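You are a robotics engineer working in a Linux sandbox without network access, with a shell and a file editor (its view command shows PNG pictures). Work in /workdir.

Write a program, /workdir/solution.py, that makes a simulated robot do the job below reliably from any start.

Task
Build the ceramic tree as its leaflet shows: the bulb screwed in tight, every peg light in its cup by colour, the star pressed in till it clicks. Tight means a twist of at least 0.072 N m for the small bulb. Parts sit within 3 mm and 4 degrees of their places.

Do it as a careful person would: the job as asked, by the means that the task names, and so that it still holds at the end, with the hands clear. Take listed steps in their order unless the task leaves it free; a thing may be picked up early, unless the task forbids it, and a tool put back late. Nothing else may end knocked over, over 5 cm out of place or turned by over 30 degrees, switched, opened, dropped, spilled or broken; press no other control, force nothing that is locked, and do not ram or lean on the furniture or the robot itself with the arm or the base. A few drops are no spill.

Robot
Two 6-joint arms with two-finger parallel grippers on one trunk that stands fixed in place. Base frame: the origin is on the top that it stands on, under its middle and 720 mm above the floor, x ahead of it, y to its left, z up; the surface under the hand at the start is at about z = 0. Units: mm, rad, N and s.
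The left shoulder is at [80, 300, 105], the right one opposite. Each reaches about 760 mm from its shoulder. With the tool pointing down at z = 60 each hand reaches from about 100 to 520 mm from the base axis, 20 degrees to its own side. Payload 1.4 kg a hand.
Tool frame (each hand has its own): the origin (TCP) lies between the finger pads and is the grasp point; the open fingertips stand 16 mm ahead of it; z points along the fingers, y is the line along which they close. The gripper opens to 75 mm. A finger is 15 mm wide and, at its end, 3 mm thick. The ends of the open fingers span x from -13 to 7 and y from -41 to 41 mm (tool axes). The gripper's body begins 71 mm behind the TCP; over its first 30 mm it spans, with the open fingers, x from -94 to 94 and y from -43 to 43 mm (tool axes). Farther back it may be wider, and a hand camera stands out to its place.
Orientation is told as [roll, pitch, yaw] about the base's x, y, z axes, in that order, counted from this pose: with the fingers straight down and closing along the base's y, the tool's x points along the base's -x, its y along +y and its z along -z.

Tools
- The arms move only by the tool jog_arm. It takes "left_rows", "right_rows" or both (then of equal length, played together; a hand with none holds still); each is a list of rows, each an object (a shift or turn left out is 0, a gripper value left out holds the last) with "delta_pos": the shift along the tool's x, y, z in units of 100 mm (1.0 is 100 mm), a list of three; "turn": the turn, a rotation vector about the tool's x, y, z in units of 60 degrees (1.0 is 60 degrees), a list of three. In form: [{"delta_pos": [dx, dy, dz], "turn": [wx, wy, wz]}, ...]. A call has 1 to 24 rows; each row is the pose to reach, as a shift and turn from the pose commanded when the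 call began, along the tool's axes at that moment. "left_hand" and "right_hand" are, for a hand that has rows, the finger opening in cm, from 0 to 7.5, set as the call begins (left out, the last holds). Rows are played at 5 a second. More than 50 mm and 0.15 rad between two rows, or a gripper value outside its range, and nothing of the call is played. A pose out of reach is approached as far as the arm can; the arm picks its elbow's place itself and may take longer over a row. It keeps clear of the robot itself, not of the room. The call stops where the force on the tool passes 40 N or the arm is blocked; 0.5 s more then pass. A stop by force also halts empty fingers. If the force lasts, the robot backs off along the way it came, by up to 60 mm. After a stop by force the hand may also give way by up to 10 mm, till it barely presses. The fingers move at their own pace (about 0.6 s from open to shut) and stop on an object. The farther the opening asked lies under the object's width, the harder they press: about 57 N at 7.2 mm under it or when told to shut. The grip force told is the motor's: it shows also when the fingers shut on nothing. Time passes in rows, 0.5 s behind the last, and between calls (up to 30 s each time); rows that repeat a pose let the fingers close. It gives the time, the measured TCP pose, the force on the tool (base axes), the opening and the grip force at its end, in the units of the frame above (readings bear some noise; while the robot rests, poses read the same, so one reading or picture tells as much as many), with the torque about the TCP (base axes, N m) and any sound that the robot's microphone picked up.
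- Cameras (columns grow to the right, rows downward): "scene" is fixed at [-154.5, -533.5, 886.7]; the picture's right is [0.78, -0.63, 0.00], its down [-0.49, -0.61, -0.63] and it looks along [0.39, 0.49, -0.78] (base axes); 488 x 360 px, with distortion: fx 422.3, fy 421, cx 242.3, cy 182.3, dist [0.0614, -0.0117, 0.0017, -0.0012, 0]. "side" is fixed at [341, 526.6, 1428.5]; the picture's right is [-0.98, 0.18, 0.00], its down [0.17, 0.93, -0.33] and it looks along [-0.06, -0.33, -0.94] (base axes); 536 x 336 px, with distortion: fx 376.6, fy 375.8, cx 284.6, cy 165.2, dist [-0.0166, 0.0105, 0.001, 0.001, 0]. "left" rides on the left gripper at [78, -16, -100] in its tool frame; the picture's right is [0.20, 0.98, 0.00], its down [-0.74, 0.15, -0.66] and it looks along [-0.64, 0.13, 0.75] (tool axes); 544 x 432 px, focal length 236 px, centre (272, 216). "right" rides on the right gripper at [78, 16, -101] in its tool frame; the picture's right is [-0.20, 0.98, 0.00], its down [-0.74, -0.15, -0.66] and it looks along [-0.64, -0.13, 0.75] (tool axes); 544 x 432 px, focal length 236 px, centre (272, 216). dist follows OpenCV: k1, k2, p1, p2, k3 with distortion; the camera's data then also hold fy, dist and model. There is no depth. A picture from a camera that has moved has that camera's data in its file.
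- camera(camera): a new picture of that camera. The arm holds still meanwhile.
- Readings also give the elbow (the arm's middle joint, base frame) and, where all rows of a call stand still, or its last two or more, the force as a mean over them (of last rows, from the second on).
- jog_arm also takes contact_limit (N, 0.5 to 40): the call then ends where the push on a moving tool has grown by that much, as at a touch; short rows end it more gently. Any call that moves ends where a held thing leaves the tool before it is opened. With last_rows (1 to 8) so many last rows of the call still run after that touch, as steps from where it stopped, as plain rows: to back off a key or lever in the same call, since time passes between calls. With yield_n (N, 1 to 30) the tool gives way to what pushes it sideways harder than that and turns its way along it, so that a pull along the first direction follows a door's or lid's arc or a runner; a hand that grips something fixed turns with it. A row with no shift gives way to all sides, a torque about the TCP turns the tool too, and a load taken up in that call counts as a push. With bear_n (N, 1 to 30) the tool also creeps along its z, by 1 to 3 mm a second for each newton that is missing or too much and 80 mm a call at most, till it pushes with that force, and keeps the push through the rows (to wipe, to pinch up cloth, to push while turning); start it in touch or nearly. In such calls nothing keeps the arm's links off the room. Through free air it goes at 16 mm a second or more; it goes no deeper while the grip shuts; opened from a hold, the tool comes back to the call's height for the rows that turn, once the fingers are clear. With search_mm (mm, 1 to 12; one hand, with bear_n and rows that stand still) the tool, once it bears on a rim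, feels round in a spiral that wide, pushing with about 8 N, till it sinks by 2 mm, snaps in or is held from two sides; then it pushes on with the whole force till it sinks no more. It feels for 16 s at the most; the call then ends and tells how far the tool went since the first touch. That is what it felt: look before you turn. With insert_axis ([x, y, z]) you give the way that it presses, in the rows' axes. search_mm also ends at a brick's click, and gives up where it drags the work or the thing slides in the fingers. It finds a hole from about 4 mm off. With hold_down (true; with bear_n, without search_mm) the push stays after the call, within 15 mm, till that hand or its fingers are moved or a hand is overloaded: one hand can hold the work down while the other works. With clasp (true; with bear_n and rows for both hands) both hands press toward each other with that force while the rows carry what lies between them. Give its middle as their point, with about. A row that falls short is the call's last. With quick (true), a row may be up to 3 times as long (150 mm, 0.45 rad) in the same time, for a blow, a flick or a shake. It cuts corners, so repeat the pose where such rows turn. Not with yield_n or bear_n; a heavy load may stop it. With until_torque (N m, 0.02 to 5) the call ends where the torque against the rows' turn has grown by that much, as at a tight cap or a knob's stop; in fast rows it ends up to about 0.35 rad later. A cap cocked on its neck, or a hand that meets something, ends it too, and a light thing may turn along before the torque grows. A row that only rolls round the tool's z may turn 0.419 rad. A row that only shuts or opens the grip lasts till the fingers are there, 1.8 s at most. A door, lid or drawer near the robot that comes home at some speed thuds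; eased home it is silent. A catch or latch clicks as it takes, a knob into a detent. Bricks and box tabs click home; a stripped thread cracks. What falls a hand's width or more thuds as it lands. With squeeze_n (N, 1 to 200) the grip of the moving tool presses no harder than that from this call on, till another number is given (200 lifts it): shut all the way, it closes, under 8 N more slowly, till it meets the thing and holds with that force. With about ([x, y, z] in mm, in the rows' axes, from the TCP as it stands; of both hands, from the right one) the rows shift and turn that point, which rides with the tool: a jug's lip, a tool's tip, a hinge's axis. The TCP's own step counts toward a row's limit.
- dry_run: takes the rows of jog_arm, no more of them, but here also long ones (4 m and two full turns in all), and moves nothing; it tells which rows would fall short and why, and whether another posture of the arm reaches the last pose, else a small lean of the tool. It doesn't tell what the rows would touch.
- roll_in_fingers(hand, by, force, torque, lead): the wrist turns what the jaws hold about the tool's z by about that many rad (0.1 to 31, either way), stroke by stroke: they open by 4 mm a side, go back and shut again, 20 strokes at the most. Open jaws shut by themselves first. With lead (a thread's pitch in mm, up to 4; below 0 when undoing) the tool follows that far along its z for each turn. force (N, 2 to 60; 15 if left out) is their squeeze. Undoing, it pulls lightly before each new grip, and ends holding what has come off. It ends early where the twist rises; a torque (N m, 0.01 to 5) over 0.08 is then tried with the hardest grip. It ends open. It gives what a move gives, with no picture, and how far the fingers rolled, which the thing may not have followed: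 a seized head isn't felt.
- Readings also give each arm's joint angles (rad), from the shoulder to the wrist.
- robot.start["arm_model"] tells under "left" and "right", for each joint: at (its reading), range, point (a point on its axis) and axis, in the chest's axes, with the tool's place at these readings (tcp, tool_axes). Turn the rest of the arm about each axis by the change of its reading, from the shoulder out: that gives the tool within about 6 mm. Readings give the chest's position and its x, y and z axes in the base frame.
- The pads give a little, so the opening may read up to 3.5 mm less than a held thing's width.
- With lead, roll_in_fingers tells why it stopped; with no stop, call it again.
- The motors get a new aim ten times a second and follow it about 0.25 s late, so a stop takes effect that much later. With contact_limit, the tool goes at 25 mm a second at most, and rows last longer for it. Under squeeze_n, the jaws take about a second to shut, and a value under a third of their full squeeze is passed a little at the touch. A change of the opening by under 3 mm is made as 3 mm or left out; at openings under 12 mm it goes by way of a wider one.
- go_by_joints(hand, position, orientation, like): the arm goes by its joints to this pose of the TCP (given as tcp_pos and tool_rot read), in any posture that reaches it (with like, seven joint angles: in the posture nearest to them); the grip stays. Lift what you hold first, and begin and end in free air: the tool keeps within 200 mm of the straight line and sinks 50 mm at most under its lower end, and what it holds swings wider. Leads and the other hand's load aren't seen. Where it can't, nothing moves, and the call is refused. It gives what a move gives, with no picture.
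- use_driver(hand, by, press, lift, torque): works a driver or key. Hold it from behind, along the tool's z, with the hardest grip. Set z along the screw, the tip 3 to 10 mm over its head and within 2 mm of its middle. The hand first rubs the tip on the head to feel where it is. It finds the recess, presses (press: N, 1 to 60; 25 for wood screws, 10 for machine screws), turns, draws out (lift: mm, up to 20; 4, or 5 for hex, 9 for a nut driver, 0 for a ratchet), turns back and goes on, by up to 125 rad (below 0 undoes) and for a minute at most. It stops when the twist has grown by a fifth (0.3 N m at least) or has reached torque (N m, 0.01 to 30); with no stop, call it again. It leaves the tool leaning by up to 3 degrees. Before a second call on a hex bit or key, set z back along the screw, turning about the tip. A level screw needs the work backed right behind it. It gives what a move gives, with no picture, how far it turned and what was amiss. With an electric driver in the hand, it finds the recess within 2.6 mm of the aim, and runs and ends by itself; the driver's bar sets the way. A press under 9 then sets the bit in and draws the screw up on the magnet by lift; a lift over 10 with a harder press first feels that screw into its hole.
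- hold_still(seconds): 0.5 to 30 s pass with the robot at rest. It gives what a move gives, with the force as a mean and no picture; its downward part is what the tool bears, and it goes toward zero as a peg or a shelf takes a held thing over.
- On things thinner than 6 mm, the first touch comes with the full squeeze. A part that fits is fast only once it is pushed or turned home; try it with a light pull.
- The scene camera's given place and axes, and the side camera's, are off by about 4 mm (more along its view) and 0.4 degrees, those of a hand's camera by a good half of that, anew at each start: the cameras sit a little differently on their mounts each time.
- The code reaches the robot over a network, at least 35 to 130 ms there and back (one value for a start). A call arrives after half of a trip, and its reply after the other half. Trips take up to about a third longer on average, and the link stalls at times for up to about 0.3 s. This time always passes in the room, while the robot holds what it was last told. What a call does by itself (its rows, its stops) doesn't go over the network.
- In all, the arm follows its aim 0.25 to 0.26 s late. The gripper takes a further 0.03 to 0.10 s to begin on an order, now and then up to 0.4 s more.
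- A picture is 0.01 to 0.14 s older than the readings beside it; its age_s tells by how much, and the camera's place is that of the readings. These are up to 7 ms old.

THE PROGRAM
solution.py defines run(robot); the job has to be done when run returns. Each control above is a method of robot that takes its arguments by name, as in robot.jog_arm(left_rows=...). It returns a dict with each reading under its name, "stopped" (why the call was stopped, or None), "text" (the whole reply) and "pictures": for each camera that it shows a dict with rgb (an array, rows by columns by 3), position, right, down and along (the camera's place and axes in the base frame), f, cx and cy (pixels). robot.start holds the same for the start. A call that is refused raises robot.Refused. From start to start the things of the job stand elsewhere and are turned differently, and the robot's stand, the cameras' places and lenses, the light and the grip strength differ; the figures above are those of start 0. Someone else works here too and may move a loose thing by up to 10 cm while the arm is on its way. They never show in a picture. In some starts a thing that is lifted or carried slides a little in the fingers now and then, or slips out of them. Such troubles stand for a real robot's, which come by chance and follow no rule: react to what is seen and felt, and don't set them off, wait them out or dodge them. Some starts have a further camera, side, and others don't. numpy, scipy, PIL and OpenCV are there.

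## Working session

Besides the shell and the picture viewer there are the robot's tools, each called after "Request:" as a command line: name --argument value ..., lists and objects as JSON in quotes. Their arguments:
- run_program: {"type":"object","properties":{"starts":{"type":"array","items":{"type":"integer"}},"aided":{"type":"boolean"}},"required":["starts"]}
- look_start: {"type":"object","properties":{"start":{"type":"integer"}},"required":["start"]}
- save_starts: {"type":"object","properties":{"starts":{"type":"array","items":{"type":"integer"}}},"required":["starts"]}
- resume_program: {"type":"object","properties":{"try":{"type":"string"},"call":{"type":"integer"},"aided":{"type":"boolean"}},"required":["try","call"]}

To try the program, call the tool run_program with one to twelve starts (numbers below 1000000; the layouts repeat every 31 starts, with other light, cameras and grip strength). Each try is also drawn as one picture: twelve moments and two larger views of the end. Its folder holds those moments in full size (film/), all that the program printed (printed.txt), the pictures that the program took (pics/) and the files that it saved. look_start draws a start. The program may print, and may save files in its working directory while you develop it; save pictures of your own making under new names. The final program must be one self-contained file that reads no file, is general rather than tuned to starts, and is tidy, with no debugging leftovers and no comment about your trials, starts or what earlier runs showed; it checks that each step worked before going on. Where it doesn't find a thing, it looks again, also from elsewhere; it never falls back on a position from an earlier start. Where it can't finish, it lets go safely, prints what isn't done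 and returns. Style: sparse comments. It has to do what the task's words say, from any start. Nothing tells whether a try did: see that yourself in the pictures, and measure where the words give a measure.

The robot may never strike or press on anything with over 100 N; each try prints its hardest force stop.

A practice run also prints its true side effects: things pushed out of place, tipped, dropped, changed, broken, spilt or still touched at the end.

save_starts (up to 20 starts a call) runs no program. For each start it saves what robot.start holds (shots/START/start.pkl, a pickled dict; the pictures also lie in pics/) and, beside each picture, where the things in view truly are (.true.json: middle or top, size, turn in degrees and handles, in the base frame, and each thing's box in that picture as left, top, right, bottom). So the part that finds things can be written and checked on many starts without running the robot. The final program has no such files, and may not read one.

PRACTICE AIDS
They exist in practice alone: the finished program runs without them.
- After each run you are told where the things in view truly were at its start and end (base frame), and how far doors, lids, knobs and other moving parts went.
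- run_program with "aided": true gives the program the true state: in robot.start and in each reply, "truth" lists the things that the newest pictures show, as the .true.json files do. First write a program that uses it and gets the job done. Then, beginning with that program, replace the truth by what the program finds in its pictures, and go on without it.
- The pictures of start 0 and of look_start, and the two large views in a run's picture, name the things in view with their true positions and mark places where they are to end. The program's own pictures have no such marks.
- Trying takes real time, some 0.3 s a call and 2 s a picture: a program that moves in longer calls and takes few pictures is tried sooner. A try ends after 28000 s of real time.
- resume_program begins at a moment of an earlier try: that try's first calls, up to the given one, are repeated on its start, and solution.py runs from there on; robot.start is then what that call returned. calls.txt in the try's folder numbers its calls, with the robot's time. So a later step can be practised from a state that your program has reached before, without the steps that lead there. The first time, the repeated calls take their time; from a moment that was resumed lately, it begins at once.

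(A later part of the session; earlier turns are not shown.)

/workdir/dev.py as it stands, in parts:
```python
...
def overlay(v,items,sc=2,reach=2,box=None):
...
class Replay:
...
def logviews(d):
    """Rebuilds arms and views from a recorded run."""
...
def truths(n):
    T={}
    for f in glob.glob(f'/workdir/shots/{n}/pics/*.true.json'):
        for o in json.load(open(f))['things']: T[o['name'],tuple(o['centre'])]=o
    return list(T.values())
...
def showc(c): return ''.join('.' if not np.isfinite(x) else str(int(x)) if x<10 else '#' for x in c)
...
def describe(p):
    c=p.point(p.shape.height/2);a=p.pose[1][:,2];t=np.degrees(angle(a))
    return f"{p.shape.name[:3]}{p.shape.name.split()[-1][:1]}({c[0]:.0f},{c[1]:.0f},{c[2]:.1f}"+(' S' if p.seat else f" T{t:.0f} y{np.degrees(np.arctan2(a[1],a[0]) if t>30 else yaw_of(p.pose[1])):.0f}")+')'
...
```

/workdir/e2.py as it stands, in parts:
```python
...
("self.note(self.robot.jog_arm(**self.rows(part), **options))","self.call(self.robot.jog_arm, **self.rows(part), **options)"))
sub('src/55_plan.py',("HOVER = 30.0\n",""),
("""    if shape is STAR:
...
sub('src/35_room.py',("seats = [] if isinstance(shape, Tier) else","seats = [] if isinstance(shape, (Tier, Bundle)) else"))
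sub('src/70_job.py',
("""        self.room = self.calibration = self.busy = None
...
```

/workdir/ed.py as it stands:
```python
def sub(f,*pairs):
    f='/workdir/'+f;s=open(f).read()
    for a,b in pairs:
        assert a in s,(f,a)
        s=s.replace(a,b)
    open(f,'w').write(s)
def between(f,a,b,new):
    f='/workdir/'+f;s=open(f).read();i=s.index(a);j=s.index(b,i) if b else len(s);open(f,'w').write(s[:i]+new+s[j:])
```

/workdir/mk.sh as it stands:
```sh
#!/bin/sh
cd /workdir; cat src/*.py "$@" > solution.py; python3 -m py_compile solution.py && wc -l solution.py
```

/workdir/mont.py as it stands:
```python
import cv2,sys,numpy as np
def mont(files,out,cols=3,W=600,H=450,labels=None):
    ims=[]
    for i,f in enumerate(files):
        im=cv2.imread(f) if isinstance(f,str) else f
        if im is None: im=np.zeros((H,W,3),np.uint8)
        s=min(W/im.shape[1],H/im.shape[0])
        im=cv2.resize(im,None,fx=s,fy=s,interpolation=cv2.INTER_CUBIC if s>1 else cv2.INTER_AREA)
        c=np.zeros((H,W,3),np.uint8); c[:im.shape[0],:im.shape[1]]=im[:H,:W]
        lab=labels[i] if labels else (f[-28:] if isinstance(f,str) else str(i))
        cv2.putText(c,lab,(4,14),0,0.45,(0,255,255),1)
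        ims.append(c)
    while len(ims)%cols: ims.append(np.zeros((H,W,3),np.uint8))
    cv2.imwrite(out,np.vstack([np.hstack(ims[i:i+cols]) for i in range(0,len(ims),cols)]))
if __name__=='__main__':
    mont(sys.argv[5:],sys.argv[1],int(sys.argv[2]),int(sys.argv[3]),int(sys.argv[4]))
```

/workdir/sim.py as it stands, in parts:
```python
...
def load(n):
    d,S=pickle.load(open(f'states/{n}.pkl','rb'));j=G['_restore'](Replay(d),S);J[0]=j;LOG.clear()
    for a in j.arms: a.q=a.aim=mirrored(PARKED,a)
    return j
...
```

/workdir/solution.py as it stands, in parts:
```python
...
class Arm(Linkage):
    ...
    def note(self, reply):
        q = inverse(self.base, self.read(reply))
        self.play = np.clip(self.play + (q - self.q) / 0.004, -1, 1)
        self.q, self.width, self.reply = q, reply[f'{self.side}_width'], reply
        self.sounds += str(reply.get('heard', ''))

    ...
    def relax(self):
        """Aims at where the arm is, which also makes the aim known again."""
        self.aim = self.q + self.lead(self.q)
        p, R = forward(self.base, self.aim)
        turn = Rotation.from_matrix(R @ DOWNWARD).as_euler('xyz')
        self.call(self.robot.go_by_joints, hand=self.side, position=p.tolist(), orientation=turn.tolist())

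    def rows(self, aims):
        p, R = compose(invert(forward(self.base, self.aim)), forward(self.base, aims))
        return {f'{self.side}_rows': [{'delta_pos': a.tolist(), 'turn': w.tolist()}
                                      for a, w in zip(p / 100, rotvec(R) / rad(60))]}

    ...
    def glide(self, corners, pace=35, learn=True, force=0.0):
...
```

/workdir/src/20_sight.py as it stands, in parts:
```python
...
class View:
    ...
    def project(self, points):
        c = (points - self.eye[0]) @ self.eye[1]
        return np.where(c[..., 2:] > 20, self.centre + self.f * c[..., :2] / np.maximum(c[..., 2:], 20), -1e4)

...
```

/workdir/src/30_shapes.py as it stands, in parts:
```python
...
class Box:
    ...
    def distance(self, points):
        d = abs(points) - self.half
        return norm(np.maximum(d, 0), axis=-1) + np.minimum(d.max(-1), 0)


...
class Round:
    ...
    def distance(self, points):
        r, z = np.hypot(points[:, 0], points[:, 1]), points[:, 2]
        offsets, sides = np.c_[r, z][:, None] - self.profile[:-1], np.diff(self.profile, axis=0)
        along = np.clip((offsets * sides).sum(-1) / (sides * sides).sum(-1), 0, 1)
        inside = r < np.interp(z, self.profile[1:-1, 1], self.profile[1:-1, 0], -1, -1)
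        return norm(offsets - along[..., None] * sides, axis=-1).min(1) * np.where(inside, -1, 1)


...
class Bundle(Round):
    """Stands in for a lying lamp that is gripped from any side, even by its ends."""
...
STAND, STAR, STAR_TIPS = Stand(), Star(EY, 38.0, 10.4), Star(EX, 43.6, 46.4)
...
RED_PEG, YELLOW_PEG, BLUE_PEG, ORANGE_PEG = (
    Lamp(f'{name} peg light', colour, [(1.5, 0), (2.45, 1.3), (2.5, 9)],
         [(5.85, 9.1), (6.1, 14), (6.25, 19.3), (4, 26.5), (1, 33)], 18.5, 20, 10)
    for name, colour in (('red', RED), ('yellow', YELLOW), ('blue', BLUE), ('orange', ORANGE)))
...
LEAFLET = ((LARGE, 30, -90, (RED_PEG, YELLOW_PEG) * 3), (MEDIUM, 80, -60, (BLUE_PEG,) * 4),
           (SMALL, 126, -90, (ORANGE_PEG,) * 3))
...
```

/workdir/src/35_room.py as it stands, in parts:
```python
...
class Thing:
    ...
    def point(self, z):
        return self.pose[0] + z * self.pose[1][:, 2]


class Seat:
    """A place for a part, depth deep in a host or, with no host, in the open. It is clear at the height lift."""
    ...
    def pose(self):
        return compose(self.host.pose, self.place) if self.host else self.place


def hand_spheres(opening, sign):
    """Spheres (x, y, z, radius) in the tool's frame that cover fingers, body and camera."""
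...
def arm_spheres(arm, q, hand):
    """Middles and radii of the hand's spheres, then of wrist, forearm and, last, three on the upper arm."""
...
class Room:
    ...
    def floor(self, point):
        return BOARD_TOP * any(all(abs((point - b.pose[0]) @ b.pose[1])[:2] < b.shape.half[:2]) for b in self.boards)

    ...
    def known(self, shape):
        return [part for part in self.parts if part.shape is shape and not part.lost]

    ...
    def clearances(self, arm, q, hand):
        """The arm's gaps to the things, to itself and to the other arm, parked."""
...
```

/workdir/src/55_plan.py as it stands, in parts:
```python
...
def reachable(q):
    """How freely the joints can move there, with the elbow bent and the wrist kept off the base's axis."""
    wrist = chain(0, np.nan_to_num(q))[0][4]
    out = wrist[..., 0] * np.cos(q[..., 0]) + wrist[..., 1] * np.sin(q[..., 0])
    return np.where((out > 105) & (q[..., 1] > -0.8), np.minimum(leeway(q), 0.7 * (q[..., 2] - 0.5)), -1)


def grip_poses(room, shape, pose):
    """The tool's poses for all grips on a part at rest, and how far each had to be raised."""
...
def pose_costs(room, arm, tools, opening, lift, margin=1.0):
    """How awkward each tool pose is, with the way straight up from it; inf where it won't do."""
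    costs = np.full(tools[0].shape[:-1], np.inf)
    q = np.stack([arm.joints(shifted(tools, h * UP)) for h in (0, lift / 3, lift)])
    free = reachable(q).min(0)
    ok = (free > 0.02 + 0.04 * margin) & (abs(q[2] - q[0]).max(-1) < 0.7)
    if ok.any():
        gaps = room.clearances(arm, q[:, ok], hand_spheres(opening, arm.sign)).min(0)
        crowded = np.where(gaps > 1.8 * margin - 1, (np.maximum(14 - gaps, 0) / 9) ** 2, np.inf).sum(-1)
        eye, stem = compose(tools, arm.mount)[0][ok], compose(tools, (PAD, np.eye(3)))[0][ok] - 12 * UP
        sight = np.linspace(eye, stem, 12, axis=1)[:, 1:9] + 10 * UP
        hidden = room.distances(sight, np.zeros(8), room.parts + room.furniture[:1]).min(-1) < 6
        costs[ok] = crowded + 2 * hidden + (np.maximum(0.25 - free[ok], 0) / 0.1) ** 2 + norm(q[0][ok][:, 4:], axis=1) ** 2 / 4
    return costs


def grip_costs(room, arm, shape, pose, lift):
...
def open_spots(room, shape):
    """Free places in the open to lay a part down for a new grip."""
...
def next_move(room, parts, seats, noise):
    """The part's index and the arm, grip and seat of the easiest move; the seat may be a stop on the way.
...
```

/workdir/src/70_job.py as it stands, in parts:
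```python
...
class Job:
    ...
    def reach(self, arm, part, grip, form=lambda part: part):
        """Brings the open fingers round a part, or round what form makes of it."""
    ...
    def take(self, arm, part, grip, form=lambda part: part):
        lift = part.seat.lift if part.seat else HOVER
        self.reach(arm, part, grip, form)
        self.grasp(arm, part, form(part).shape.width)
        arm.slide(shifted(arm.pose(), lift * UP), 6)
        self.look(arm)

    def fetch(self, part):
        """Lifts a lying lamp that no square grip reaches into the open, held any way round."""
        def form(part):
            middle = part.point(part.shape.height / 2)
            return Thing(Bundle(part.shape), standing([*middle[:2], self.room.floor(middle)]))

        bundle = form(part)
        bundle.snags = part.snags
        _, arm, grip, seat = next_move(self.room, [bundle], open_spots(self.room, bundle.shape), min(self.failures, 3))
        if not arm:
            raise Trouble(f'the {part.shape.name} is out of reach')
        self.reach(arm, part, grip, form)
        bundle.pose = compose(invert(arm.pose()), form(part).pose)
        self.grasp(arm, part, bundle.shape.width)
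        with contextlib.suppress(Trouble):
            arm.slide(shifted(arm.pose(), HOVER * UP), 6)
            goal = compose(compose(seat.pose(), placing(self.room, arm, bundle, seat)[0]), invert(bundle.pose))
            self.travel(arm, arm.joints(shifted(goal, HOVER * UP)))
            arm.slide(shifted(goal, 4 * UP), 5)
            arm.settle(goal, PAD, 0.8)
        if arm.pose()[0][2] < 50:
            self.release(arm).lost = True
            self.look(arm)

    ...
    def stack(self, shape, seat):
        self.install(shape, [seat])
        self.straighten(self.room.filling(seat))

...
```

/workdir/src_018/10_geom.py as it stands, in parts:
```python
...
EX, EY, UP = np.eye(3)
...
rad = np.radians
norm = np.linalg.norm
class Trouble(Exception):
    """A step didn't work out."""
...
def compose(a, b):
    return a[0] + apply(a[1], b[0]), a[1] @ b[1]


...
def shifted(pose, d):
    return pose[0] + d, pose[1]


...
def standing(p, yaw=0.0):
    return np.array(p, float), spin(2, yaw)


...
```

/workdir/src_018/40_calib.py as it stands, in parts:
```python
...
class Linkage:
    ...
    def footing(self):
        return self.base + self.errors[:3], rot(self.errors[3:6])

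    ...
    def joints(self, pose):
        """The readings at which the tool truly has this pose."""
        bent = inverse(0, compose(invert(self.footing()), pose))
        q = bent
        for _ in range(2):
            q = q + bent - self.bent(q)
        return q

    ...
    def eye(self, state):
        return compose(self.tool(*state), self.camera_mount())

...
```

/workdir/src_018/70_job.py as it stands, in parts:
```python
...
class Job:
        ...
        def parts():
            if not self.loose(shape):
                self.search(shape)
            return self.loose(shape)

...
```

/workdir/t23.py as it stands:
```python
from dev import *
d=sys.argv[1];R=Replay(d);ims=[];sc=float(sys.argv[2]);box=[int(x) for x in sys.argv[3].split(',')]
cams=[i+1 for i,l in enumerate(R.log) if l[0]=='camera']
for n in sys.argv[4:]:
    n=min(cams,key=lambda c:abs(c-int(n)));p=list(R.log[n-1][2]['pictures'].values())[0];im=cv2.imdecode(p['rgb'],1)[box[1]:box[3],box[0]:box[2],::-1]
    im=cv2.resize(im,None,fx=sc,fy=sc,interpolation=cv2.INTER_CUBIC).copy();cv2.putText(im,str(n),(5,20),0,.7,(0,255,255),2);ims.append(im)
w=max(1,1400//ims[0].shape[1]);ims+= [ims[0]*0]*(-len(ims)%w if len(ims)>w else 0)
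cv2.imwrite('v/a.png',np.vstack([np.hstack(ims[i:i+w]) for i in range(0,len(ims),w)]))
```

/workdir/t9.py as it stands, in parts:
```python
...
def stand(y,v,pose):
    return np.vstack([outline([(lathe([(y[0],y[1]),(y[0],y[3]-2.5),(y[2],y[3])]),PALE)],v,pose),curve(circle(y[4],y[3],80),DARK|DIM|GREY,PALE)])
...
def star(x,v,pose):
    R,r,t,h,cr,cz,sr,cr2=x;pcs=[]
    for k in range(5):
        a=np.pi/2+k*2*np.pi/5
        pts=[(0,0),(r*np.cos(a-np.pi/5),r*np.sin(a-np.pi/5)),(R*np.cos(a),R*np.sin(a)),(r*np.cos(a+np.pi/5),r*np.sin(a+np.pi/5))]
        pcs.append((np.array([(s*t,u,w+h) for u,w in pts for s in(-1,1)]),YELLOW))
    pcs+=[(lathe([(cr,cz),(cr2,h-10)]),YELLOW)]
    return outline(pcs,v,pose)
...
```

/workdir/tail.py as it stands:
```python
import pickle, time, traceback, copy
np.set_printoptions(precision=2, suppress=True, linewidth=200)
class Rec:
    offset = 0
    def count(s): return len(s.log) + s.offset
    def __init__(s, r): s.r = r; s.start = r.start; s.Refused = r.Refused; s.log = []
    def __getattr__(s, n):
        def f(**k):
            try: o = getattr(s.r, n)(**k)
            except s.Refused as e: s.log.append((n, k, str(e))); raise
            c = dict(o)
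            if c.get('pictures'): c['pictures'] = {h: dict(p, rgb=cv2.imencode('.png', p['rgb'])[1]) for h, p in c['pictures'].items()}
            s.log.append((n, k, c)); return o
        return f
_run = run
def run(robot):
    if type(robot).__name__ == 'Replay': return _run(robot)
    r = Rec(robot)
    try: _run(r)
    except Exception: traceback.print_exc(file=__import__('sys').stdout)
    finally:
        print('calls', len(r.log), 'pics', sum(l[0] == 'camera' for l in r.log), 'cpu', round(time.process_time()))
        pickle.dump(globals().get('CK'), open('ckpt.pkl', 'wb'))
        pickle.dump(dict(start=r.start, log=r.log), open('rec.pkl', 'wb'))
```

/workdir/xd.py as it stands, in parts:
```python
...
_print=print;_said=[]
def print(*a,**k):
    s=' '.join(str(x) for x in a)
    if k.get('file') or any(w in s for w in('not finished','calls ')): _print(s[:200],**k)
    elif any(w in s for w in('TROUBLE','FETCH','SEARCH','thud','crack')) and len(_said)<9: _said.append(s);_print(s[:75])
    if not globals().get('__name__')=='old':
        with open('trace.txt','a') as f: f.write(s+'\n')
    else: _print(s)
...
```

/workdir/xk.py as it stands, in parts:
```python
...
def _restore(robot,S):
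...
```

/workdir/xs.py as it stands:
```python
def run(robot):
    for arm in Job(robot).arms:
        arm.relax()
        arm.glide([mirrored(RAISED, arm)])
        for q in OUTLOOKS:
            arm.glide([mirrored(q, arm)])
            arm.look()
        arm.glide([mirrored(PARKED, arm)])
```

```bash
cd /workdir; export OMP_NUM_THREADS=1 OPENBLAS_NUM_THREADS=1; grep -n -A8 "(12[0-9],2[34][0-9]" runs/018_start47/trace.txt | tail -n +10 | cut -c1-130 | head -24; grep -E "FETCH|TROUBLE" runs/018_start48/trace.txt | cut -c1-120 | head -12; ls shots | wc -l; python3 - <<'E'
from dev import *
import os
for n in sorted(map(int,os.listdir('shots'))):
    if n>30: continue
    T=truths(n);g=lambda s:[o for o in T if s in o['name']]
    s=g('yellow star');ly=[(o['name'][:3],*map(int,o['centre'][:2]),int(o['yaw'])) for o in T if 'peg light' in o['name'] and o['tilt']>30 and norm(np.abs(o['centre'][:2])-[90,300])<150]
    st=[o for o in T if 'base' in o['name'] or 'stand' in o['name']]
    print(n,[list(map(int,o['centre'][:2])) for o in st[:1]+s[:1]],s and s[0]['tilt'],ly)
E
```

```text
--
192:#663 FETCH blul(122,241,6 T90)
193-#668 TROUBLE the left arm stopped: out of reach
194:#669 FETCH blul(122,241,6 T90)
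195-#672 TROUBLE the left arm stopped: out of reach
196:#673 FETCH blul(122,241,6 T90)
197-#691 TAKE left blul(250,-80,7 T90) az 90 tilt 52.5
198-   #700 held [0.7 0.4 0.4|-0.0 0.1 0.0] [27 33]
199-   width 11.6
200-#700 PUT left [296. 123. 105.] built
201-   #705 held [0.4 0.0 0.1|0.0 0.3 0.0] [23 31]
202-   host [-0.2 -0.6 0.8|0.1 -0.1 -0.1] [109 271] -60.5
203-   #707 held [-0.0 -0.0 -0.1|0.0 -0.0 0.0] [22 30]
204-   host [-0.1 -0.1 0.1|-0.0 -0.2 -0.0] [121 289] -60.6
#282 TROUBLE the left arm stopped: out of reach
#285 TROUBLE the left arm stopped: out of reach
#288 TROUBLE the left arm stopped: out of reach
#291 TROUBLE the left arm stopped: out of reach
#294 TROUBLE the left arm stopped: out of reach
#297 TROUBLE the left arm stopped: out of reach
#300 TROUBLE the left arm stopped: out of reach
#303 TROUBLE the left arm stopped: out of reach
#306 TROUBLE the left arm stopped: out of reach
#309 TROUBLE the left arm stopped: out of reach
#312 TROUBLE the left arm stopped: out of reach
#315 TROUBLE the left arm stopped: out of reach
40
0 [] [] []
1 [[435, -410]] 0 []
2 [] [] []
3 [] [] []
4 [] [] []
5 [] [] []
6 [[435, -410]] 0 []
7 [[422, -423]] 0 [('blu', 174, 218, 89)]
8 [[435, -410]] 0 []
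9 [] [] [('yel', 204, -240, 79), ('blu', 159, 194, 15)]
10 [[432, -329]] 0 [('yel', 187, -401, 90)]
11 [] [] [('red', 163, 321, -91), ('ora', 140, -365, -55)]
12 [] [] []
13 [[433, -352]] 0 []
14 [[245, 137], [376, -360]] 0 []
15 [[295, 87], [435, -410]] 0 []
16 [[245, 87], [383, -401]] 0 [('blu', 125, 238, 101)]
17 [] [] [('yel', 145, -193, 87), ('red', 122, 261, 90)]
18 [[295, 137], [420, -346]] 0 []
19 [[295, 87], [430, -423]] 0 []
20 [[295, 87], [435, -410]] 0 []
21 [] [] []
22 [[295, 87], [435, -410]] 0 []
23 [] [] []
24 [[295, 87], [435, -410]] 0 []
25 [] [] []
26 [[385, -410]] 0 []
27 [] [] [('red', 169, 201, 90)]
28 [[435, -410]] 0 []
29 [] [] []
30 [[295, 87], [435, -410]] 0 []
```

```bash
cd /workdir; export OMP_NUM_THREADS=1 OPENBLAS_NUM_THREADS=1; cat > t43.py <<'E'
from sim import *
for n,sh,at in ((47,BLUE_PEG,(122,241)),(48,RED_PEG,(127,258)),(48,YELLOW_PEG,(141,-197)),(11,RED_PEG,(165,320)),(11,ORANGE_PEG,(133,-367))):
    j=load(n);r=j.room;p=min(r.known(sh),key=lambda p:norm(p.pose[0][:2]-at));print(n,describe(p),[a.footing()[0].round() for a in j.arms])
    for z in (16.5,10,5):
        m=p.point(z);B=Bundle(sh);pose=standing([*m[:2],0]);tools,rise=grip_poses(r,B,pose)
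        for a in j.arms:
            q=np.stack([a.joints(shifted(tools,h*UP)) for h in (0,10,30)]);ok=(reachable(q).min(0)>.04)&(rise<5.5)
            if not ok.any(): continue
            g=r.clearances(a,q[:,ok],hand_spheres(30,a.sign)).min(0);k=g.min(1).argmax();idx=np.argwhere(ok)[k]
            o=j.arms[a is j.arms[0]];T=(tools[0][ok][k],tools[1][ok][k]);c=T[0]+T[1]@[-8,0,3]-o.footing()[0]-[6,0,-68];c[1]=max(abs(c[1])-80,0)
            print('  z',z,a.side,'n',(g.min(1)>.8).sum(),'best',g[k].min().round(1),'az',idx[0]*10,'tilt',idx[1]*7.5-90,'own',g[k,-2].round(1),'across',g[k,-1].round(1),'thing',g[k,:-2].argmin(),g[k,:-2].min().round(1),'otherfoot',(norm(c)-70).round(1),'cost',grip_costs(r,a,B,pose,30).min().round(1))
print(len(r.fixed))
E
python3 t43.py; python3 t23.py 2>&1 | tail -1; python3 - <<'E'
from dev import *
R=Replay('runs/018_start47')
for i in range(662,684):
    n,k,o=R.log[i]
    if n!='camera': print(i+1,n[:3],o['left_tcp_pos'],o['left_tool_rot'],o['left_width'],'OOR' if 'out of reach' in o['text'] else '')
E
```

```text
47 blul(122,241,5.9 T90 y-168) [array([ 64., 300., 101.]), array([  55., -303.,  105.])]
  z 16.5 left n 0 best -4.2 az 10 tilt 22.5 own -4.2 across 40.0 thing 23 -4.1 otherfoot 401.6 cost inf
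  z 16.5 right n 0 best -1.4 az 110 tilt -45.0 own 40.0 across -1.1 thing 30 -1.4 otherfoot -16.9 cost inf
  z 10 left n 0 best -0.7 az 0 tilt 15.0 own -0.7 across 40.0 thing 0 0.6 otherfoot 402.1 cost inf
  z 10 right n 0 best -3.8 az 100 tilt -45.0 own 40.0 across -2.5 thing 30 -3.8 otherfoot -10.6 cost inf
  z 5 left n 0 best -1.3 az 0 tilt 15.0 own -1.3 across 40.0 thing 0 -0.6 otherfoot 403.9 cost inf
  z 5 right n 0 best -4.0 az 80 tilt -45.0 own 40.0 across -3.9 thing 0 -4.0 otherfoot -5.5 cost inf
48 redl(127,258,6.1 T91 y180) [array([ 52., 302., 104.]), array([  68., -300.,  101.])]
  z 16.5 left n 0 best -11.0 az 10 tilt 22.5 own -11.0 across 40.0 thing 31 -10.4 otherfoot 415.1 cost inf
  z 16.5 right n 0 best -1.2 az 110 tilt -45.0 own 40.0 across -1.2 thing 3 -0.0 otherfoot -0.1 cost inf
  z 10 left n 0 best -8.4 az 20 tilt 22.5 own -7.5 across 40.0 thing 31 -8.4 otherfoot 417.6 cost inf
  z 10 right n 0 best -2.1 az 70 tilt -45.0 own 40.0 across -1.4 thing 24 -2.1 otherfoot 6.7 cost inf
  z 5 left n 0 best -5.8 az 20 tilt 22.5 own -2.6 across 40.0 thing 31 -5.8 otherfoot 418.3 cost inf
  z 5 right n 0 best -1.9 az 60 tilt -37.5 own 40.0 across -1.9 thing 0 -1.6 otherfoot 12.5 cost inf
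48 yell(141,-197,6.2 T89 y-4) [array([ 52., 302., 104.]), array([  68., -300.,  101.])]
  z 16.5 left n 22 best 2.2 az 230 tilt -45.0 own 40.0 across 40.0 thing 17 2.2 otherfoot 1.9 cost 6.2
  z 16.5 right n 33 best 2.2 az 130 tilt -37.5 own 5.0 across 40.0 thing 17 2.2 otherfoot 355.7 cost 3.7
  z 10 left n 18 best 2.2 az 220 tilt -45.0 own 40.0 across 40.0 thing 17 2.2 otherfoot -4.0 cost 4.2
  z 10 right n 29 best 1.7 az 20 tilt -7.5 own 6.3 across 40.0 thing 17 1.7 otherfoot 355.0 cost 3.3
  z 5 left n 13 best 2.2 az 210 tilt -45.0 own 40.0 across 34.3 thing 17 2.2 otherfoot -8.5 cost 3.8
  z 5 right n 26 best 1.7 az 20 tilt -7.5 own 2.4 across 40.0 thing 17 1.7 otherfoot 353.7 cost 3.1
11 redl(165,320,6.0 T90 y179) [array([ 56., 299., 104.]), array([  65., -299.,  100.])]
  z 16.5 left n 5 best 1.5 az 50 tilt 22.5 own 13.9 across 40.0 thing 17 1.5 otherfoot 486.3 cost 4.1
  z 16.5 right n 0 best 0.2 az 110 tilt -45.0 own 40.0 across 20.9 thing 25 0.2 otherfoot 34.8 cost 4.4
  z 10 left n 6 best 1.5 az 310 tilt 0.0 own 1.5 across 40.0 thing 17 1.5 otherfoot 473.5 cost 5.1
  z 10 right n 0 best -2.2 az 110 tilt -45.0 own 40.0 across 27.4 thing 25 -2.2 otherfoot 41.3 cost 10.9
  z 5 left n 1 best 1.5 az 40 tilt 7.5 own 4.0 across 40.0 thing 17 1.5 otherfoot 486.3 cost inf
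  z 5 right n 0 best -3.8 az 110 tilt -45.0 own 40.0 across 32.4 thing 25 -3.8 otherfoot 46.2 cost inf
11 oral(133,-367,6.5 T89 y34) [array([ 56., 299., 104.]), array([  65., -299.,  100.])]
  z 16.5 left n 0 best -16.4 az 260 tilt -52.5 own 40.0 across -16.4 thing 16 -13.3 otherfoot -7.0 cost inf
  z 16.5 right n 0 best -1.0 az 280 tilt 30.0 own -1.0 across 40.0 thing 35 -0.2 otherfoot 531.7 cost inf
  z 10 left n 0 best -20.1 az 260 tilt -52.5 own 40.0 across -20.1 thing 16 -17.9 otherfoot -12.2 cost inf
  z 10 right n 0 best -3.1 az 30 tilt 22.5 own -3.1 across 40.0 thing 17 1.5 otherfoot 520.2 cost inf
  z 5 left n 0 best -22.6 az 260 tilt -52.5 own 40.0 across -22.6 thing 16 -21.6 otherfoot -16.3 cost inf
  z 5 right n 0 best -3.5 az 20 tilt 15.0 own -3.5 across 40.0 thing 17 1.5 otherfoot 524.3 cost inf
18
IndexError: list index out of range
664 jog [255.1, 383.1, 213.8] [-0.003, -0.447, 0.403] 45.1 
665 jog [255.1, 383.2, 214.2] [-0.003, -0.447, 0.403] 45.1 
666 jog [255.1, 383.2, 214.2] [-0.003, -0.447, 0.403] 45.1 
667 jog [128.6, 235.7, 49.0] [-0.056, 0.25, 0.142] 45.1 OOR
668 go_ [130.3, 234.8, 48.5] [-0.057, 0.244, 0.152] 45.1 
669 jog [129.2, 234.9, 73.1] [-0.056, 0.248, 0.148] 45.1 
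670 jog [129.3, 234.9, 73.1] [-0.056, 0.246, 0.148] 45.1 
671 jog [129.3, 234.9, 73.1] [-0.056, 0.246, 0.148] 45.1 OOR
672 go_ [129.3, 234.9, 73.1] [-0.056, 0.246, 0.148] 45.1 
673 jog [127.8, 235.8, 98.4] [-0.052, 0.253, 0.15] 45.1 
674 jog [128.2, 236.0, 98.6] [-0.052, 0.251, 0.152] 45.1 
675 jog [123.1, 235.3, 46.0] [-0.052, 0.386, 0.148] 45.1 
677 jog [124.6, 233.8, 28.8] [-0.054, 0.387, 0.146] 45.1 
678 jog [123.6, 234.2, 18.3] [-0.054, 0.389, 0.15] 45.1 
679 jog [123.5, 234.1, 18.3] [-0.053, 0.389, 0.148] 12.6 
680 jog [121.5, 234.9, 48.4] [-0.049, 0.394, 0.15] 11.7 
681 jog [212.4, 195.9, 123.4] [-0.042, 0.07, -0.726] 11.7 
682 jog [246.9, 147.0, 179.4] [0.087, -0.044, -1.241] 11.7 
683 jog [261.6, 23.6, 223.0] [0.372, -0.021, -2.044] 11.7 
684 jog [231.7, -63.1, 264.2] [0.541, 0.127, -2.503] 11.7 
```

```bash
cd /workdir; export OMP_NUM_THREADS=1 OPENBLAS_NUM_THREADS=1; python3 - <<'E'
from ed import *
sub('src/55_plan.py',
("""        crowded = np.where(gaps > 1.8 * margin - 1, (np.maximum(14 - gaps, 0) / 9) ** 2, np.inf).sum(-1)
""","""        least = np.r_[np.full(gaps.shape[1] - 2, 1.8 * margin - 1), -9, -9]  # the robot itself guards the last two
        crowded = np.where(gaps > least, (np.maximum(14 - gaps, 0) / 9) ** 2, np.inf).sum(-1)
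        crowded += 2 * np.maximum(1 - gaps[:, -2:], 0).sum(-1)
"""))
between('src/70_job.py','    def fetch','        self.reach(arm, part, grip, form)\n        bundle.pose','''    def fetch(self, part):
        """Lifts a lying lamp that no square grip reaches into the open, held anywhere and any way round."""
        outline, shares = Bundle(part.shape), (0.5, 0.25, 0.75)

        def bundle_at(share):
            spot = part.point(share * part.shape.height)
            bundle = Thing(outline, standing([*spot[:2], self.room.floor(spot)]))
            bundle.snags = part.snags + (share != 0.5)
            return bundle

        def form(_):
            return bundle_at(shares[k])

        bundles = [bundle_at(share) for share in shares]
        k, arm, grip, seat = next_move(self.room, bundles, open_spots(self.room, outline), min(self.failures, 3))
        if not arm:
            raise Trouble(f'the {part.shape.name} is out of reach')
        bundle = bundles[k]
''')
sub('src/70_job.py',('outline, shares = Bundle','stand_in, shares = Bundle'),('Thing(outline, standing','Thing(stand_in, standing'),('open_spots(self.room, outline)','open_spots(self.room, stand_in)'))
E
cat > t42.py <<'E'
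from sim import *
j=load(41);r=j.room;star=r.known(STAR)[0]
r.parts=[star];st=r.stand
for sh,h,t,pegs in LEAFLET:
    T=Thing(sh,compose(st.pose,standing([0,0,h],rad(t))));r.parts.append(T)
    for c,p in zip(sh.cups,pegs): r.parts.append(Thing(p,compose(T.pose,standing(c-9*UP))))
seat=Seat(T,standing([0,0,54]),12);a=j.arms[1]
for nm,pose,ks in(('pick',star.pose,(3,4,5,6)),('put',seat.pose(),(4,5,6,7))):
    tools,rise=grip_poses(r,STAR,pose)
    for k in ks:
        t=(tools[0][18,k],tools[1][18,k]);q=np.stack([a.joints(shifted(t,h*UP)) for h in(0,10,30)]);g=r.clearances(a,np.nan_to_num(q),hand_spheres(22,-1)).min(0)
        print(nm,k,rise[18,k].round(1),q[0].round(2),q[2].round(2),reachable(q).round(2),g.argmin(),g.min().round(1))
for nm,pose in(('pick',star.pose),('put',seat.pose())):
    for a in j.arms:
        c=grip_costs(r,a,STAR_TIPS,pose,30);print(' ',nm,a.side[0],showc(c[9]),showc(c[27]))
E
timeout 500 python3 sim.py 47 48 > /tmp/a.txt & python3 t42.py; timeout 400 python3 sim.py 49 11 9 > /tmp/b.txt; wait;  cat /tmp/a.txt /tmp/b.txt | sed -E 's/ [lr][a-z]{3}[0-9]>[0-9]\b//g' | cut -c1-700
```

```text
pick 3 0.0 [0.31 0.74 1.4  1.65 1.08 2.22] [0.31 0.71 1.33 1.74 1.08 2.22] [-0.16 -0.16 -0.21] 1 -18.7
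pick 4 0.0 [0.27 0.64 1.46 1.49 0.99 2.04] [0.27 0.62 1.38 1.59 0.99 2.04] [ 0.02  0.01 -0.06] 1 1.1
pick 5 0.0 [0.23 0.57 1.5  1.38 0.89 1.9 ] [0.23 0.54 1.42 1.48 0.89 1.9 ] [0.16 0.12 0.05] 18 5.0
pick 6 0.0 [0.18 0.51 1.53 1.3  0.78 1.78] [0.18 0.49 1.44 1.41 0.78 1.78] [0.24 0.2  0.13] 18 5.0
put 4 0.0 [ 0.97  0.39  1.22  0.57 -0.52 -0.34] [ 0.97  0.43  1.04  0.71 -0.52 -0.34] [0.5  0.46 0.38] 31 18.5
put 5 0.0 [ 1.    0.53  0.91  0.87 -0.46 -0.39] [ 0.99  0.63  0.61  1.06 -0.46 -0.39] [0.29 0.23 0.08] 31 18.4
put 6 0.0 [nan nan nan nan nan nan] [nan nan nan nan nan nan] [-1. -1. -1.] 0 40.0
put 7 0.0 [nan nan nan nan nan nan] [nan nan nan nan nan nan] [-1. -1. -1.] 0 40.0
  pick l ......................... .........................
  pick r ......................... .....11111102............
  put l ..111000................. .........................
  put r 55....................... .........................
47 ok 86s rbul5>1RELAY lred1>1RELAY FETCHblul(122,241,5.9 T90 y-168) lblu10>3
48 FAIL the red peg light could not be brought to its place 388s FETCHredl(127,258,6.1 T91 y180) !!the red peg light is out of reach!! ryel4>2RELAY rora3>3RELAY rora5>2RELAY FETCHredl(127,258,6.1 T91 y180) !!the red peg light is out of reach!!
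49 ok 65s FETCHbulb(385,-333,20.7 T92 y38) lred1>1RELAY ryel3>2RELAY
11 ok 65s FETCHredl(165,320,6.0 T90 y179) lred4>2RELAY ryel6>2RELAY
9 ok 63s rbul3>1RELAY FETCHblul(154,196,5.8 T90 y105) lblu10>2
```

```bash
cd /workdir; export OMP_NUM_THREADS=1 OPENBLAS_NUM_THREADS=1; cat > t43.py <<'E'
from sim import *
j=load(48);r=j.room;sh=RED_PEG;p=min(r.known(sh),key=lambda p:norm(p.pose[0][:2]-(127,258)));print(describe(p),r.stand.pose[0],r.boards[0].pose[0],[describe(x) for x in r.parts if norm(x.pose[0]-p.pose[0])<190])
A=r.fixed+r.parts
for share in (.5,.25):
    m=p.point(33*share);B=Bundle(sh);pose=standing([*m[:2],0]);tools,rise=grip_poses(r,B,pose)
    for a in j.arms:
        q=np.stack([a.joints(shifted(tools,h*UP)) for h in (0,10,30)]);ok=(reachable(q).min(0)>.06)&(rise<5.5)
        g=r.clearances(a,q[:,ok],hand_spheres(45,a.sign)).min(0);s=np.minimum(g[:,:-2].min(1),g[:,-2:].min(1)+10)
        for k in np.argsort(-s)[:4]:
            idx=np.argwhere(ok)[k];t=g[k,:-2].argmin()
            print(share,a.side,'az',idx[0]*10,'tilt',idx[1]*7.5-90,'own',g[k,-2].round(1),'across',g[k,-1].round(1),t,describe(A[t]) if t>=18 else '',g[k,t].round(1),'cost',grip_costs(r,a,B,pose,30)[tuple(idx)].round(1))
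E
python3 t43.py; python3 - <<'E'
from dev import *
arms,V=logviews('runs/017_start48');c=np.array([127,258,6.]);ims=[]
for v in sorted(V[:22],key=lambda v:norm(v.eye[0]-c)):
    u=v.project(c)
    if (abs(u-v.centre)<v.centre-20).all(): ims.append(overlay(v,[],2,2,(c,110)))
cv2.imwrite('v/a.png',np.hstack(ims[:3]))
E
```

```text
redl(127,258,6.1 T91 y180) [248.164 132.153  10.001] [311.116 289.001   0.001] ['redl(127,258,6.1 T91 y180)', 'redl(302,346,26.2 T1 y9)', 'blul(226,301,28.5 S)', 'blul(246,405,26.3 T0 y0)']
0.5 left az 10 tilt 15.0 own -16.7 across 40.0 17  1.5 cost inf
0.5 left az 280 tilt 30.0 own -17.4 across 40.0 3  -7.0 cost inf
0.5 left az 350 tilt 30.0 own -17.2 across 40.0 6  -8.7 cost inf
0.5 left az 30 tilt 22.5 own -18.7 across 40.0 31 blul(226,301,28.5 S) -3.9 cost inf
0.5 right az 110 tilt -45.0 own 40.0 across -4.5 3  -0.0 cost inf
0.5 right az 100 tilt -45.0 own 40.0 across -8.5 14  -4.3 cost inf
0.5 right az 120 tilt -37.5 own 40.0 across -10.7 14  -7.1 cost inf
0.5 right az 60 tilt -37.5 own 40.0 across -12.2 14  -7.5 cost inf
0.25 left az 10 tilt 15.0 own -11.5 across 40.0 31 blul(226,301,28.5 S) -2.2 cost inf
0.25 left az 20 tilt 15.0 own -12.6 across 40.0 0  -2.5 cost inf
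0.25 left az 270 tilt 30.0 own -14.0 across 40.0 0  -6.1 cost inf
0.25 left az 270 tilt 22.5 own -13.5 across 40.0 0  -6.2 cost inf
0.25 right az 50 tilt -30.0 own 40.0 across -11.1 5  -3.4 cost inf
0.25 right az 60 tilt -37.5 own 40.0 across -4.8 0  -3.7 cost inf
0.25 right az 120 tilt -37.5 own 40.0 across -5.2 0  -3.8 cost inf
0.25 right az 60 tilt -30.0 own 40.0 across -5.1 0  -4.4 cost inf
```

View /workdir/v/a.png

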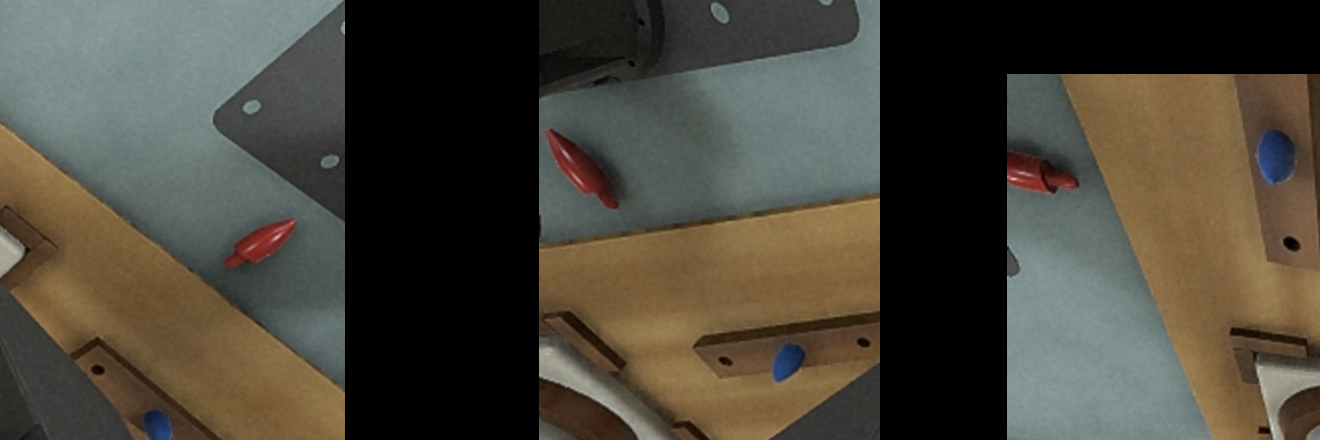

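```bash
cd /workdir; export OMP_NUM_THREADS=1 OPENBLAS_NUM_THREADS=1; cat > t43.py <<'E'
from sim import *
j=load(48);r=j.room;sh=RED_PEG;p=min(r.known(sh),key=lambda p:norm(p.pose[0][:2]-(127,258)))
A=r.fixed+r.parts;a=j.arms[1]
m=p.point(16.5);B=Bundle(sh);pose=standing([*m[:2],0]);tools,rise=grip_poses(r,B,pose);H=hand_spheres(45,a.sign)
for az in (6,7,8,9,10,11,24,25,26,27,28,29):
  for k in ((6,7,8) if az<18 else (16,17,18)):
    t=(tools[0][az,k],tools[1][az,k]);q=np.stack([a.joints(shifted(t,h*UP)) for h in(0,10,30)]);f=reachable(q).min()
    if f<-.1: continue
    g=r.clearances(a,q,H).min(0);M,R=arm_spheres(a,q[0],H);s=''
    for i in np.flatnonzero(g[:-2]<1):
        d=A[i].shape.distance((M[:-3]-A[i].pose[0])@A[i].pose[1])-R[:-3];s+=f' T{i}:{g[i]:.1f}@{H[min(d.argmin(),len(H)-1)].round()}'
    print(az*10,k*7.5-90,f'free {f:.2f} rise {rise[az,k]:.1f} across {g[-1]:.1f}',s)
E
python3 t43.py
```

```text
60 -45.0 free 0.61 rise 3.7 across -10.7  T5:-13.8@[  25.    0. -115.   12.] T14:-7.7@[-62.  36. -55.  13.]
60 -37.5 free 0.44 rise 3.7 across -12.2  T5:-5.8@[  25.    0. -115.   12.] T14:-7.5@[-44.  36. -55.  13.]
60 -30.0 free 0.21 rise 3.4 across -12.3  T5:-4.2@[  25.    0. -115.   12.] T14:-7.6@[-44.  36. -55.  13.]
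70 -45.0 free 0.65 rise 3.7 across -11.2  T5:-4.8@[  25.    0. -115.   12.] T14:-9.0@[-81.  36. -55.  13.]
70 -37.5 free 0.48 rise 3.7 across -11.6  T14:-8.9@[-62.  36. -55.  13.]
70 -30.0 free 0.26 rise 3.4 across -12.9  T5:0.6@[  25.    0. -115.   12.] T14:-8.9@[-62.  36. -55.  13.]
80 -45.0 free 0.67 rise 3.7 across -12.1  T14:-9.3@[-81.  36. -55.  13.]
80 -37.5 free 0.50 rise 3.7 across -13.3  T14:-12.9@[-81.  36. -55.  13.]
80 -30.0 free 0.28 rise 3.4 across -15.4  T14:-12.7@[-81.  36. -55.  13.]
90 -45.0 free 0.67 rise 3.7 across -11.1  T14:-7.7@[-81.  36. -55.  13.]
90 -37.5 free 0.50 rise 3.7 across -15.9  T14:-15.1@[-81.  36. -55.  13.]
90 -30.0 free 0.28 rise 3.4 across -16.4  T14:-19.2@[-81.  36. -55.  13.]
100 -45.0 free 0.65 rise 3.7 across -8.5  T0:0.9@[  4. -25.   6.   2.] T14:-4.3@[-81.  36. -55.  13.]
100 -37.5 free 0.48 rise 3.7 across -16.3  T0:0.9@[  4. -25.   6.   2.] T14:-14.8@[-81.  36. -55.  13.]
100 -30.0 free 0.25 rise 3.4 across -20.2  T14:-23.1@[-81.  36. -55.  13.]
110 -45.0 free 0.60 rise 3.7 across -4.5  T3:-0.0@[  90.   16. -114.   23.] T14:0.4@[-81.  36. -55.  13.]
110 -37.5 free 0.43 rise 3.7 across -14.5  T14:-12.0@[-81.  36. -55.  13.]
110 -30.0 free 0.20 rise 3.4 across -21.3  T14:-23.4@[-81.  36. -55.  13.]
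```

```bash
cd /workdir; cat xp.py; tail -3 runs/017_start48/calls.txt | cut -c1-200; head -c 900 runs/019_start3/printed.txt; ls runs/019_start3
```

```text
def run(robot):
    import pickle, time
    rng=np.random.default_rng(int(abs(robot.start['left_tcp_pos'][2]*10)));out=[];t0=time.time()
    arms=[Arm(robot,h) for h in('left','right')]
    for a in arms: a.relax();a.glide([mirrored(RAISED,a)]);a.glide([mirrored(PARKED,a)])
    for a,width in((arms[0],25),(arms[1],45)):
        a.grip(width);a.relax();n=0
        while n<350:
            q=rng.uniform([-1.9,-.95,2.1,.1,-1.1,-2],[1.5,.2,3.03,1.5,1.1,2]);P,F=chain(0,q)
            w=(spin(2,-q[0])@P[4])[0]
            if not(80<w<200 and -105<P[6][2]<40 and np.hypot(*P[6][:2])<190): continue
            s=np.r_[q[0],0.1,1.8,1.0,q[4:]];q,s=mirrored(q,a),mirrored(s,a)
            path=np.vstack([np.linspace(a.aim,s,6)[1:],s+(q-s)*np.r_[.15,.3,np.linspace(.4,1,16)][:,None]])
            try: r=robot.dry_run(**a.rows(path))['text']
            except robot.Refused as e: r='REFUSED '+str(e)
            out.append((a.side,width,path,r));n+=1
        a.grip(75)
    pickle.dump(out,open('probe.pkl','wb'));print(len(out),time.time()-t0)
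    for o in out[:4]: print(o[3][:300])
50 88.2 s camera
51 91.5 s jog_arm
52 94.7 s jog_arm
700 207.35446953773499
left hand would fall short: row 22, 23 (row 22: the arm would meet the robot's body; short by 5.0 mm and 0.017 rad; no clear posture reaches the last pose from here)
left hand would fall short: row 17, 18, 19, 20, 21, 22, 23 (row 17: the arm would meet the robot's body; short by 5.0 mm and 0.017 rad; no clear posture reaches the last pose from here)
every row is in reach
left hand would fall short: row 18, 19, 20, 21, 22, 23 (row 18: the arm would meet the robot's body; short by 6.0 mm and 0.017 rad; no clear posture reaches the last pose from here)
calls.txt
film
film.png
pics
printed.txt
probe.pkl
solution.py
```

```bash
cd /workdir; cat > xq.py <<'E'

def run(robot):
    import pickle
    r=Rec(robot);S=pickle.load(open('/workdir/states/48.pkl','rb'))[1] if False else pickle.loads(STATE)
    j=_restore(r,S);room=j.room;sh=RED_PEG;p=min(room.known(sh),key=lambda p:norm(p.pose[0][:2]-(127,258)));out=[]
    for a in j.arms: a.note(robot.start);a.relax();a.grip(45);a.relax()
    for a,park in ((j.arms[0],None),(j.arms[1],None),(j.arms[1],[-0.3,-0.7,1.3,1.3,0,0]),(j.arms[1],[1.4,0.2,1.6,1.3,0,0])):
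        if park: j.arms[0].glide([np.array(park)]);j.arms[0].relax()
        for share in (.5,.25):
            m=p.point(33*share);B=Bundle(sh);tools,rise=grip_poses(room,B,standing([*m[:2],0]))
            q=np.stack([a.joints(shifted(tools,h*UP)) for h in (0,10,30)]);ok=(reachable(q).min(0)>.03)&(rise<5.5)
            g=room.clearances(a,q[:,ok],hand_spheres(45,a.sign)).min(0);hard=np.delete(g[:,:-2],[5,13,14,15,16],1).min(1);soft=g[:,[5,13,14,15,16,-2,-1]].min(1)
            for k in sorted(np.flatnonzero((hard>-4)&(soft>-30)),key=lambda k:-soft[k])[:26]:
                idx=tuple(np.argwhere(ok)[k]);t=(tools[0][idx],tools[1][idx]);Q=a.joints((t[0]+np.linspace(60,0,13)[:,None]*UP,t[1]))
                if not np.isfinite(Q).all(): continue
                path=np.vstack([np.linspace(a.aim,Q[0]-[0,.3,.2,0,0,0],9)[1:],Q])
                try: txt=robot.dry_run(**a.rows(path))['text']
                except robot.Refused as e: txt='REFUSED '+str(e)
                out.append((a.side,park,share,idx,hard[k],g[k,[5,13,14,15,16,-2,-1]],txt))
    pickle.dump(out,open('probe.pkl','wb'));_print(len(out))
E
python3 - <<'E'
import pickle
S=pickle.load(open('/workdir/states/48.pkl','rb'))[1]
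open('/workdir/xs.py','w').write('STATE='+repr(pickle.dumps(S))+'\n')
E
./mk.sh xd.py xk.py tail.py xs.py xq.py; ls -la solution.py
```

```text
1962 solution.py
-rw-r--r-- 1 agent agent 247472 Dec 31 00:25 solution.py
```

Request:
resume_program --try "017_start48" --call 52 --aided true

```text
start 48: the program ran to its end; ended at 127 s after 147 calls; force stops 0; side effects: none; picture: runs/020_start48/film.png
truly, at the start (base frame, mm): large tree tier middle [439.0, 438.0, 43.0], turned 105.0 degrees; medium tree tier middle [340.0, -256.0, 41.0], turned -2.0 degrees; small tree tier middle [386.0, 42.0, 39.0], turned -30.0 degrees; orange peg light middle [292.0, 393.0, 27.0], turned 91.0 degrees; orange peg light middle [250.0, -257.0, 16.0], turned -95.0 degrees; small bulb middle [288.0, -373.0, 37.0], turned -93.0 degrees; yellow star middle [368.0, -377.0, 43.0], turned -93.0 degrees; tree work board middle [305.0, 295.0, 11.0], turned -90.0 degrees; tree parts board middle [312.0, -304.0, 13.0], turned -93.0 degrees; tree stand middle [245.0, 137.0, 33.0], turned -90.0 degrees; tree leaflet middle [590.0, 60.0, 133.0], turned -90.0 degrees
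truly, at the end (base frame, mm): large tree tier middle [439.0, 438.0, 43.0], turned 105.0 degrees; yellow peg light middle [145.0, -193.0, 6.0], turned 87.0 degrees; yellow peg light middle [180.0, -455.0, 17.0], turned 24.0 degrees; medium tree tier middle [340.0, -256.0, 41.0], turned -2.0 degrees; small tree tier middle [386.0, 42.0, 39.0], turned -30.0 degrees; orange peg light middle [292.0, 393.0, 27.0], turned 91.0 degrees; orange peg light middle [250.0, -257.0, 16.0], turned -95.0 degrees; orange peg light middle [253.0, -418.0, 27.0], turned 131.0 degrees; small bulb middle [288.0, -373.0, 37.0], turned -93.0 degrees; yellow star middle [368.0, -377.0, 43.0], turned -93.0 degrees; tree parts board middle [312.0, -304.0, 13.0], turned -93.0 degrees; tree work board middle [305.0, 295.0, 11.0], turned -90.0 degrees; order tray middle [380.0, 930.0, 195.0], turned -90.0 degrees
136
```

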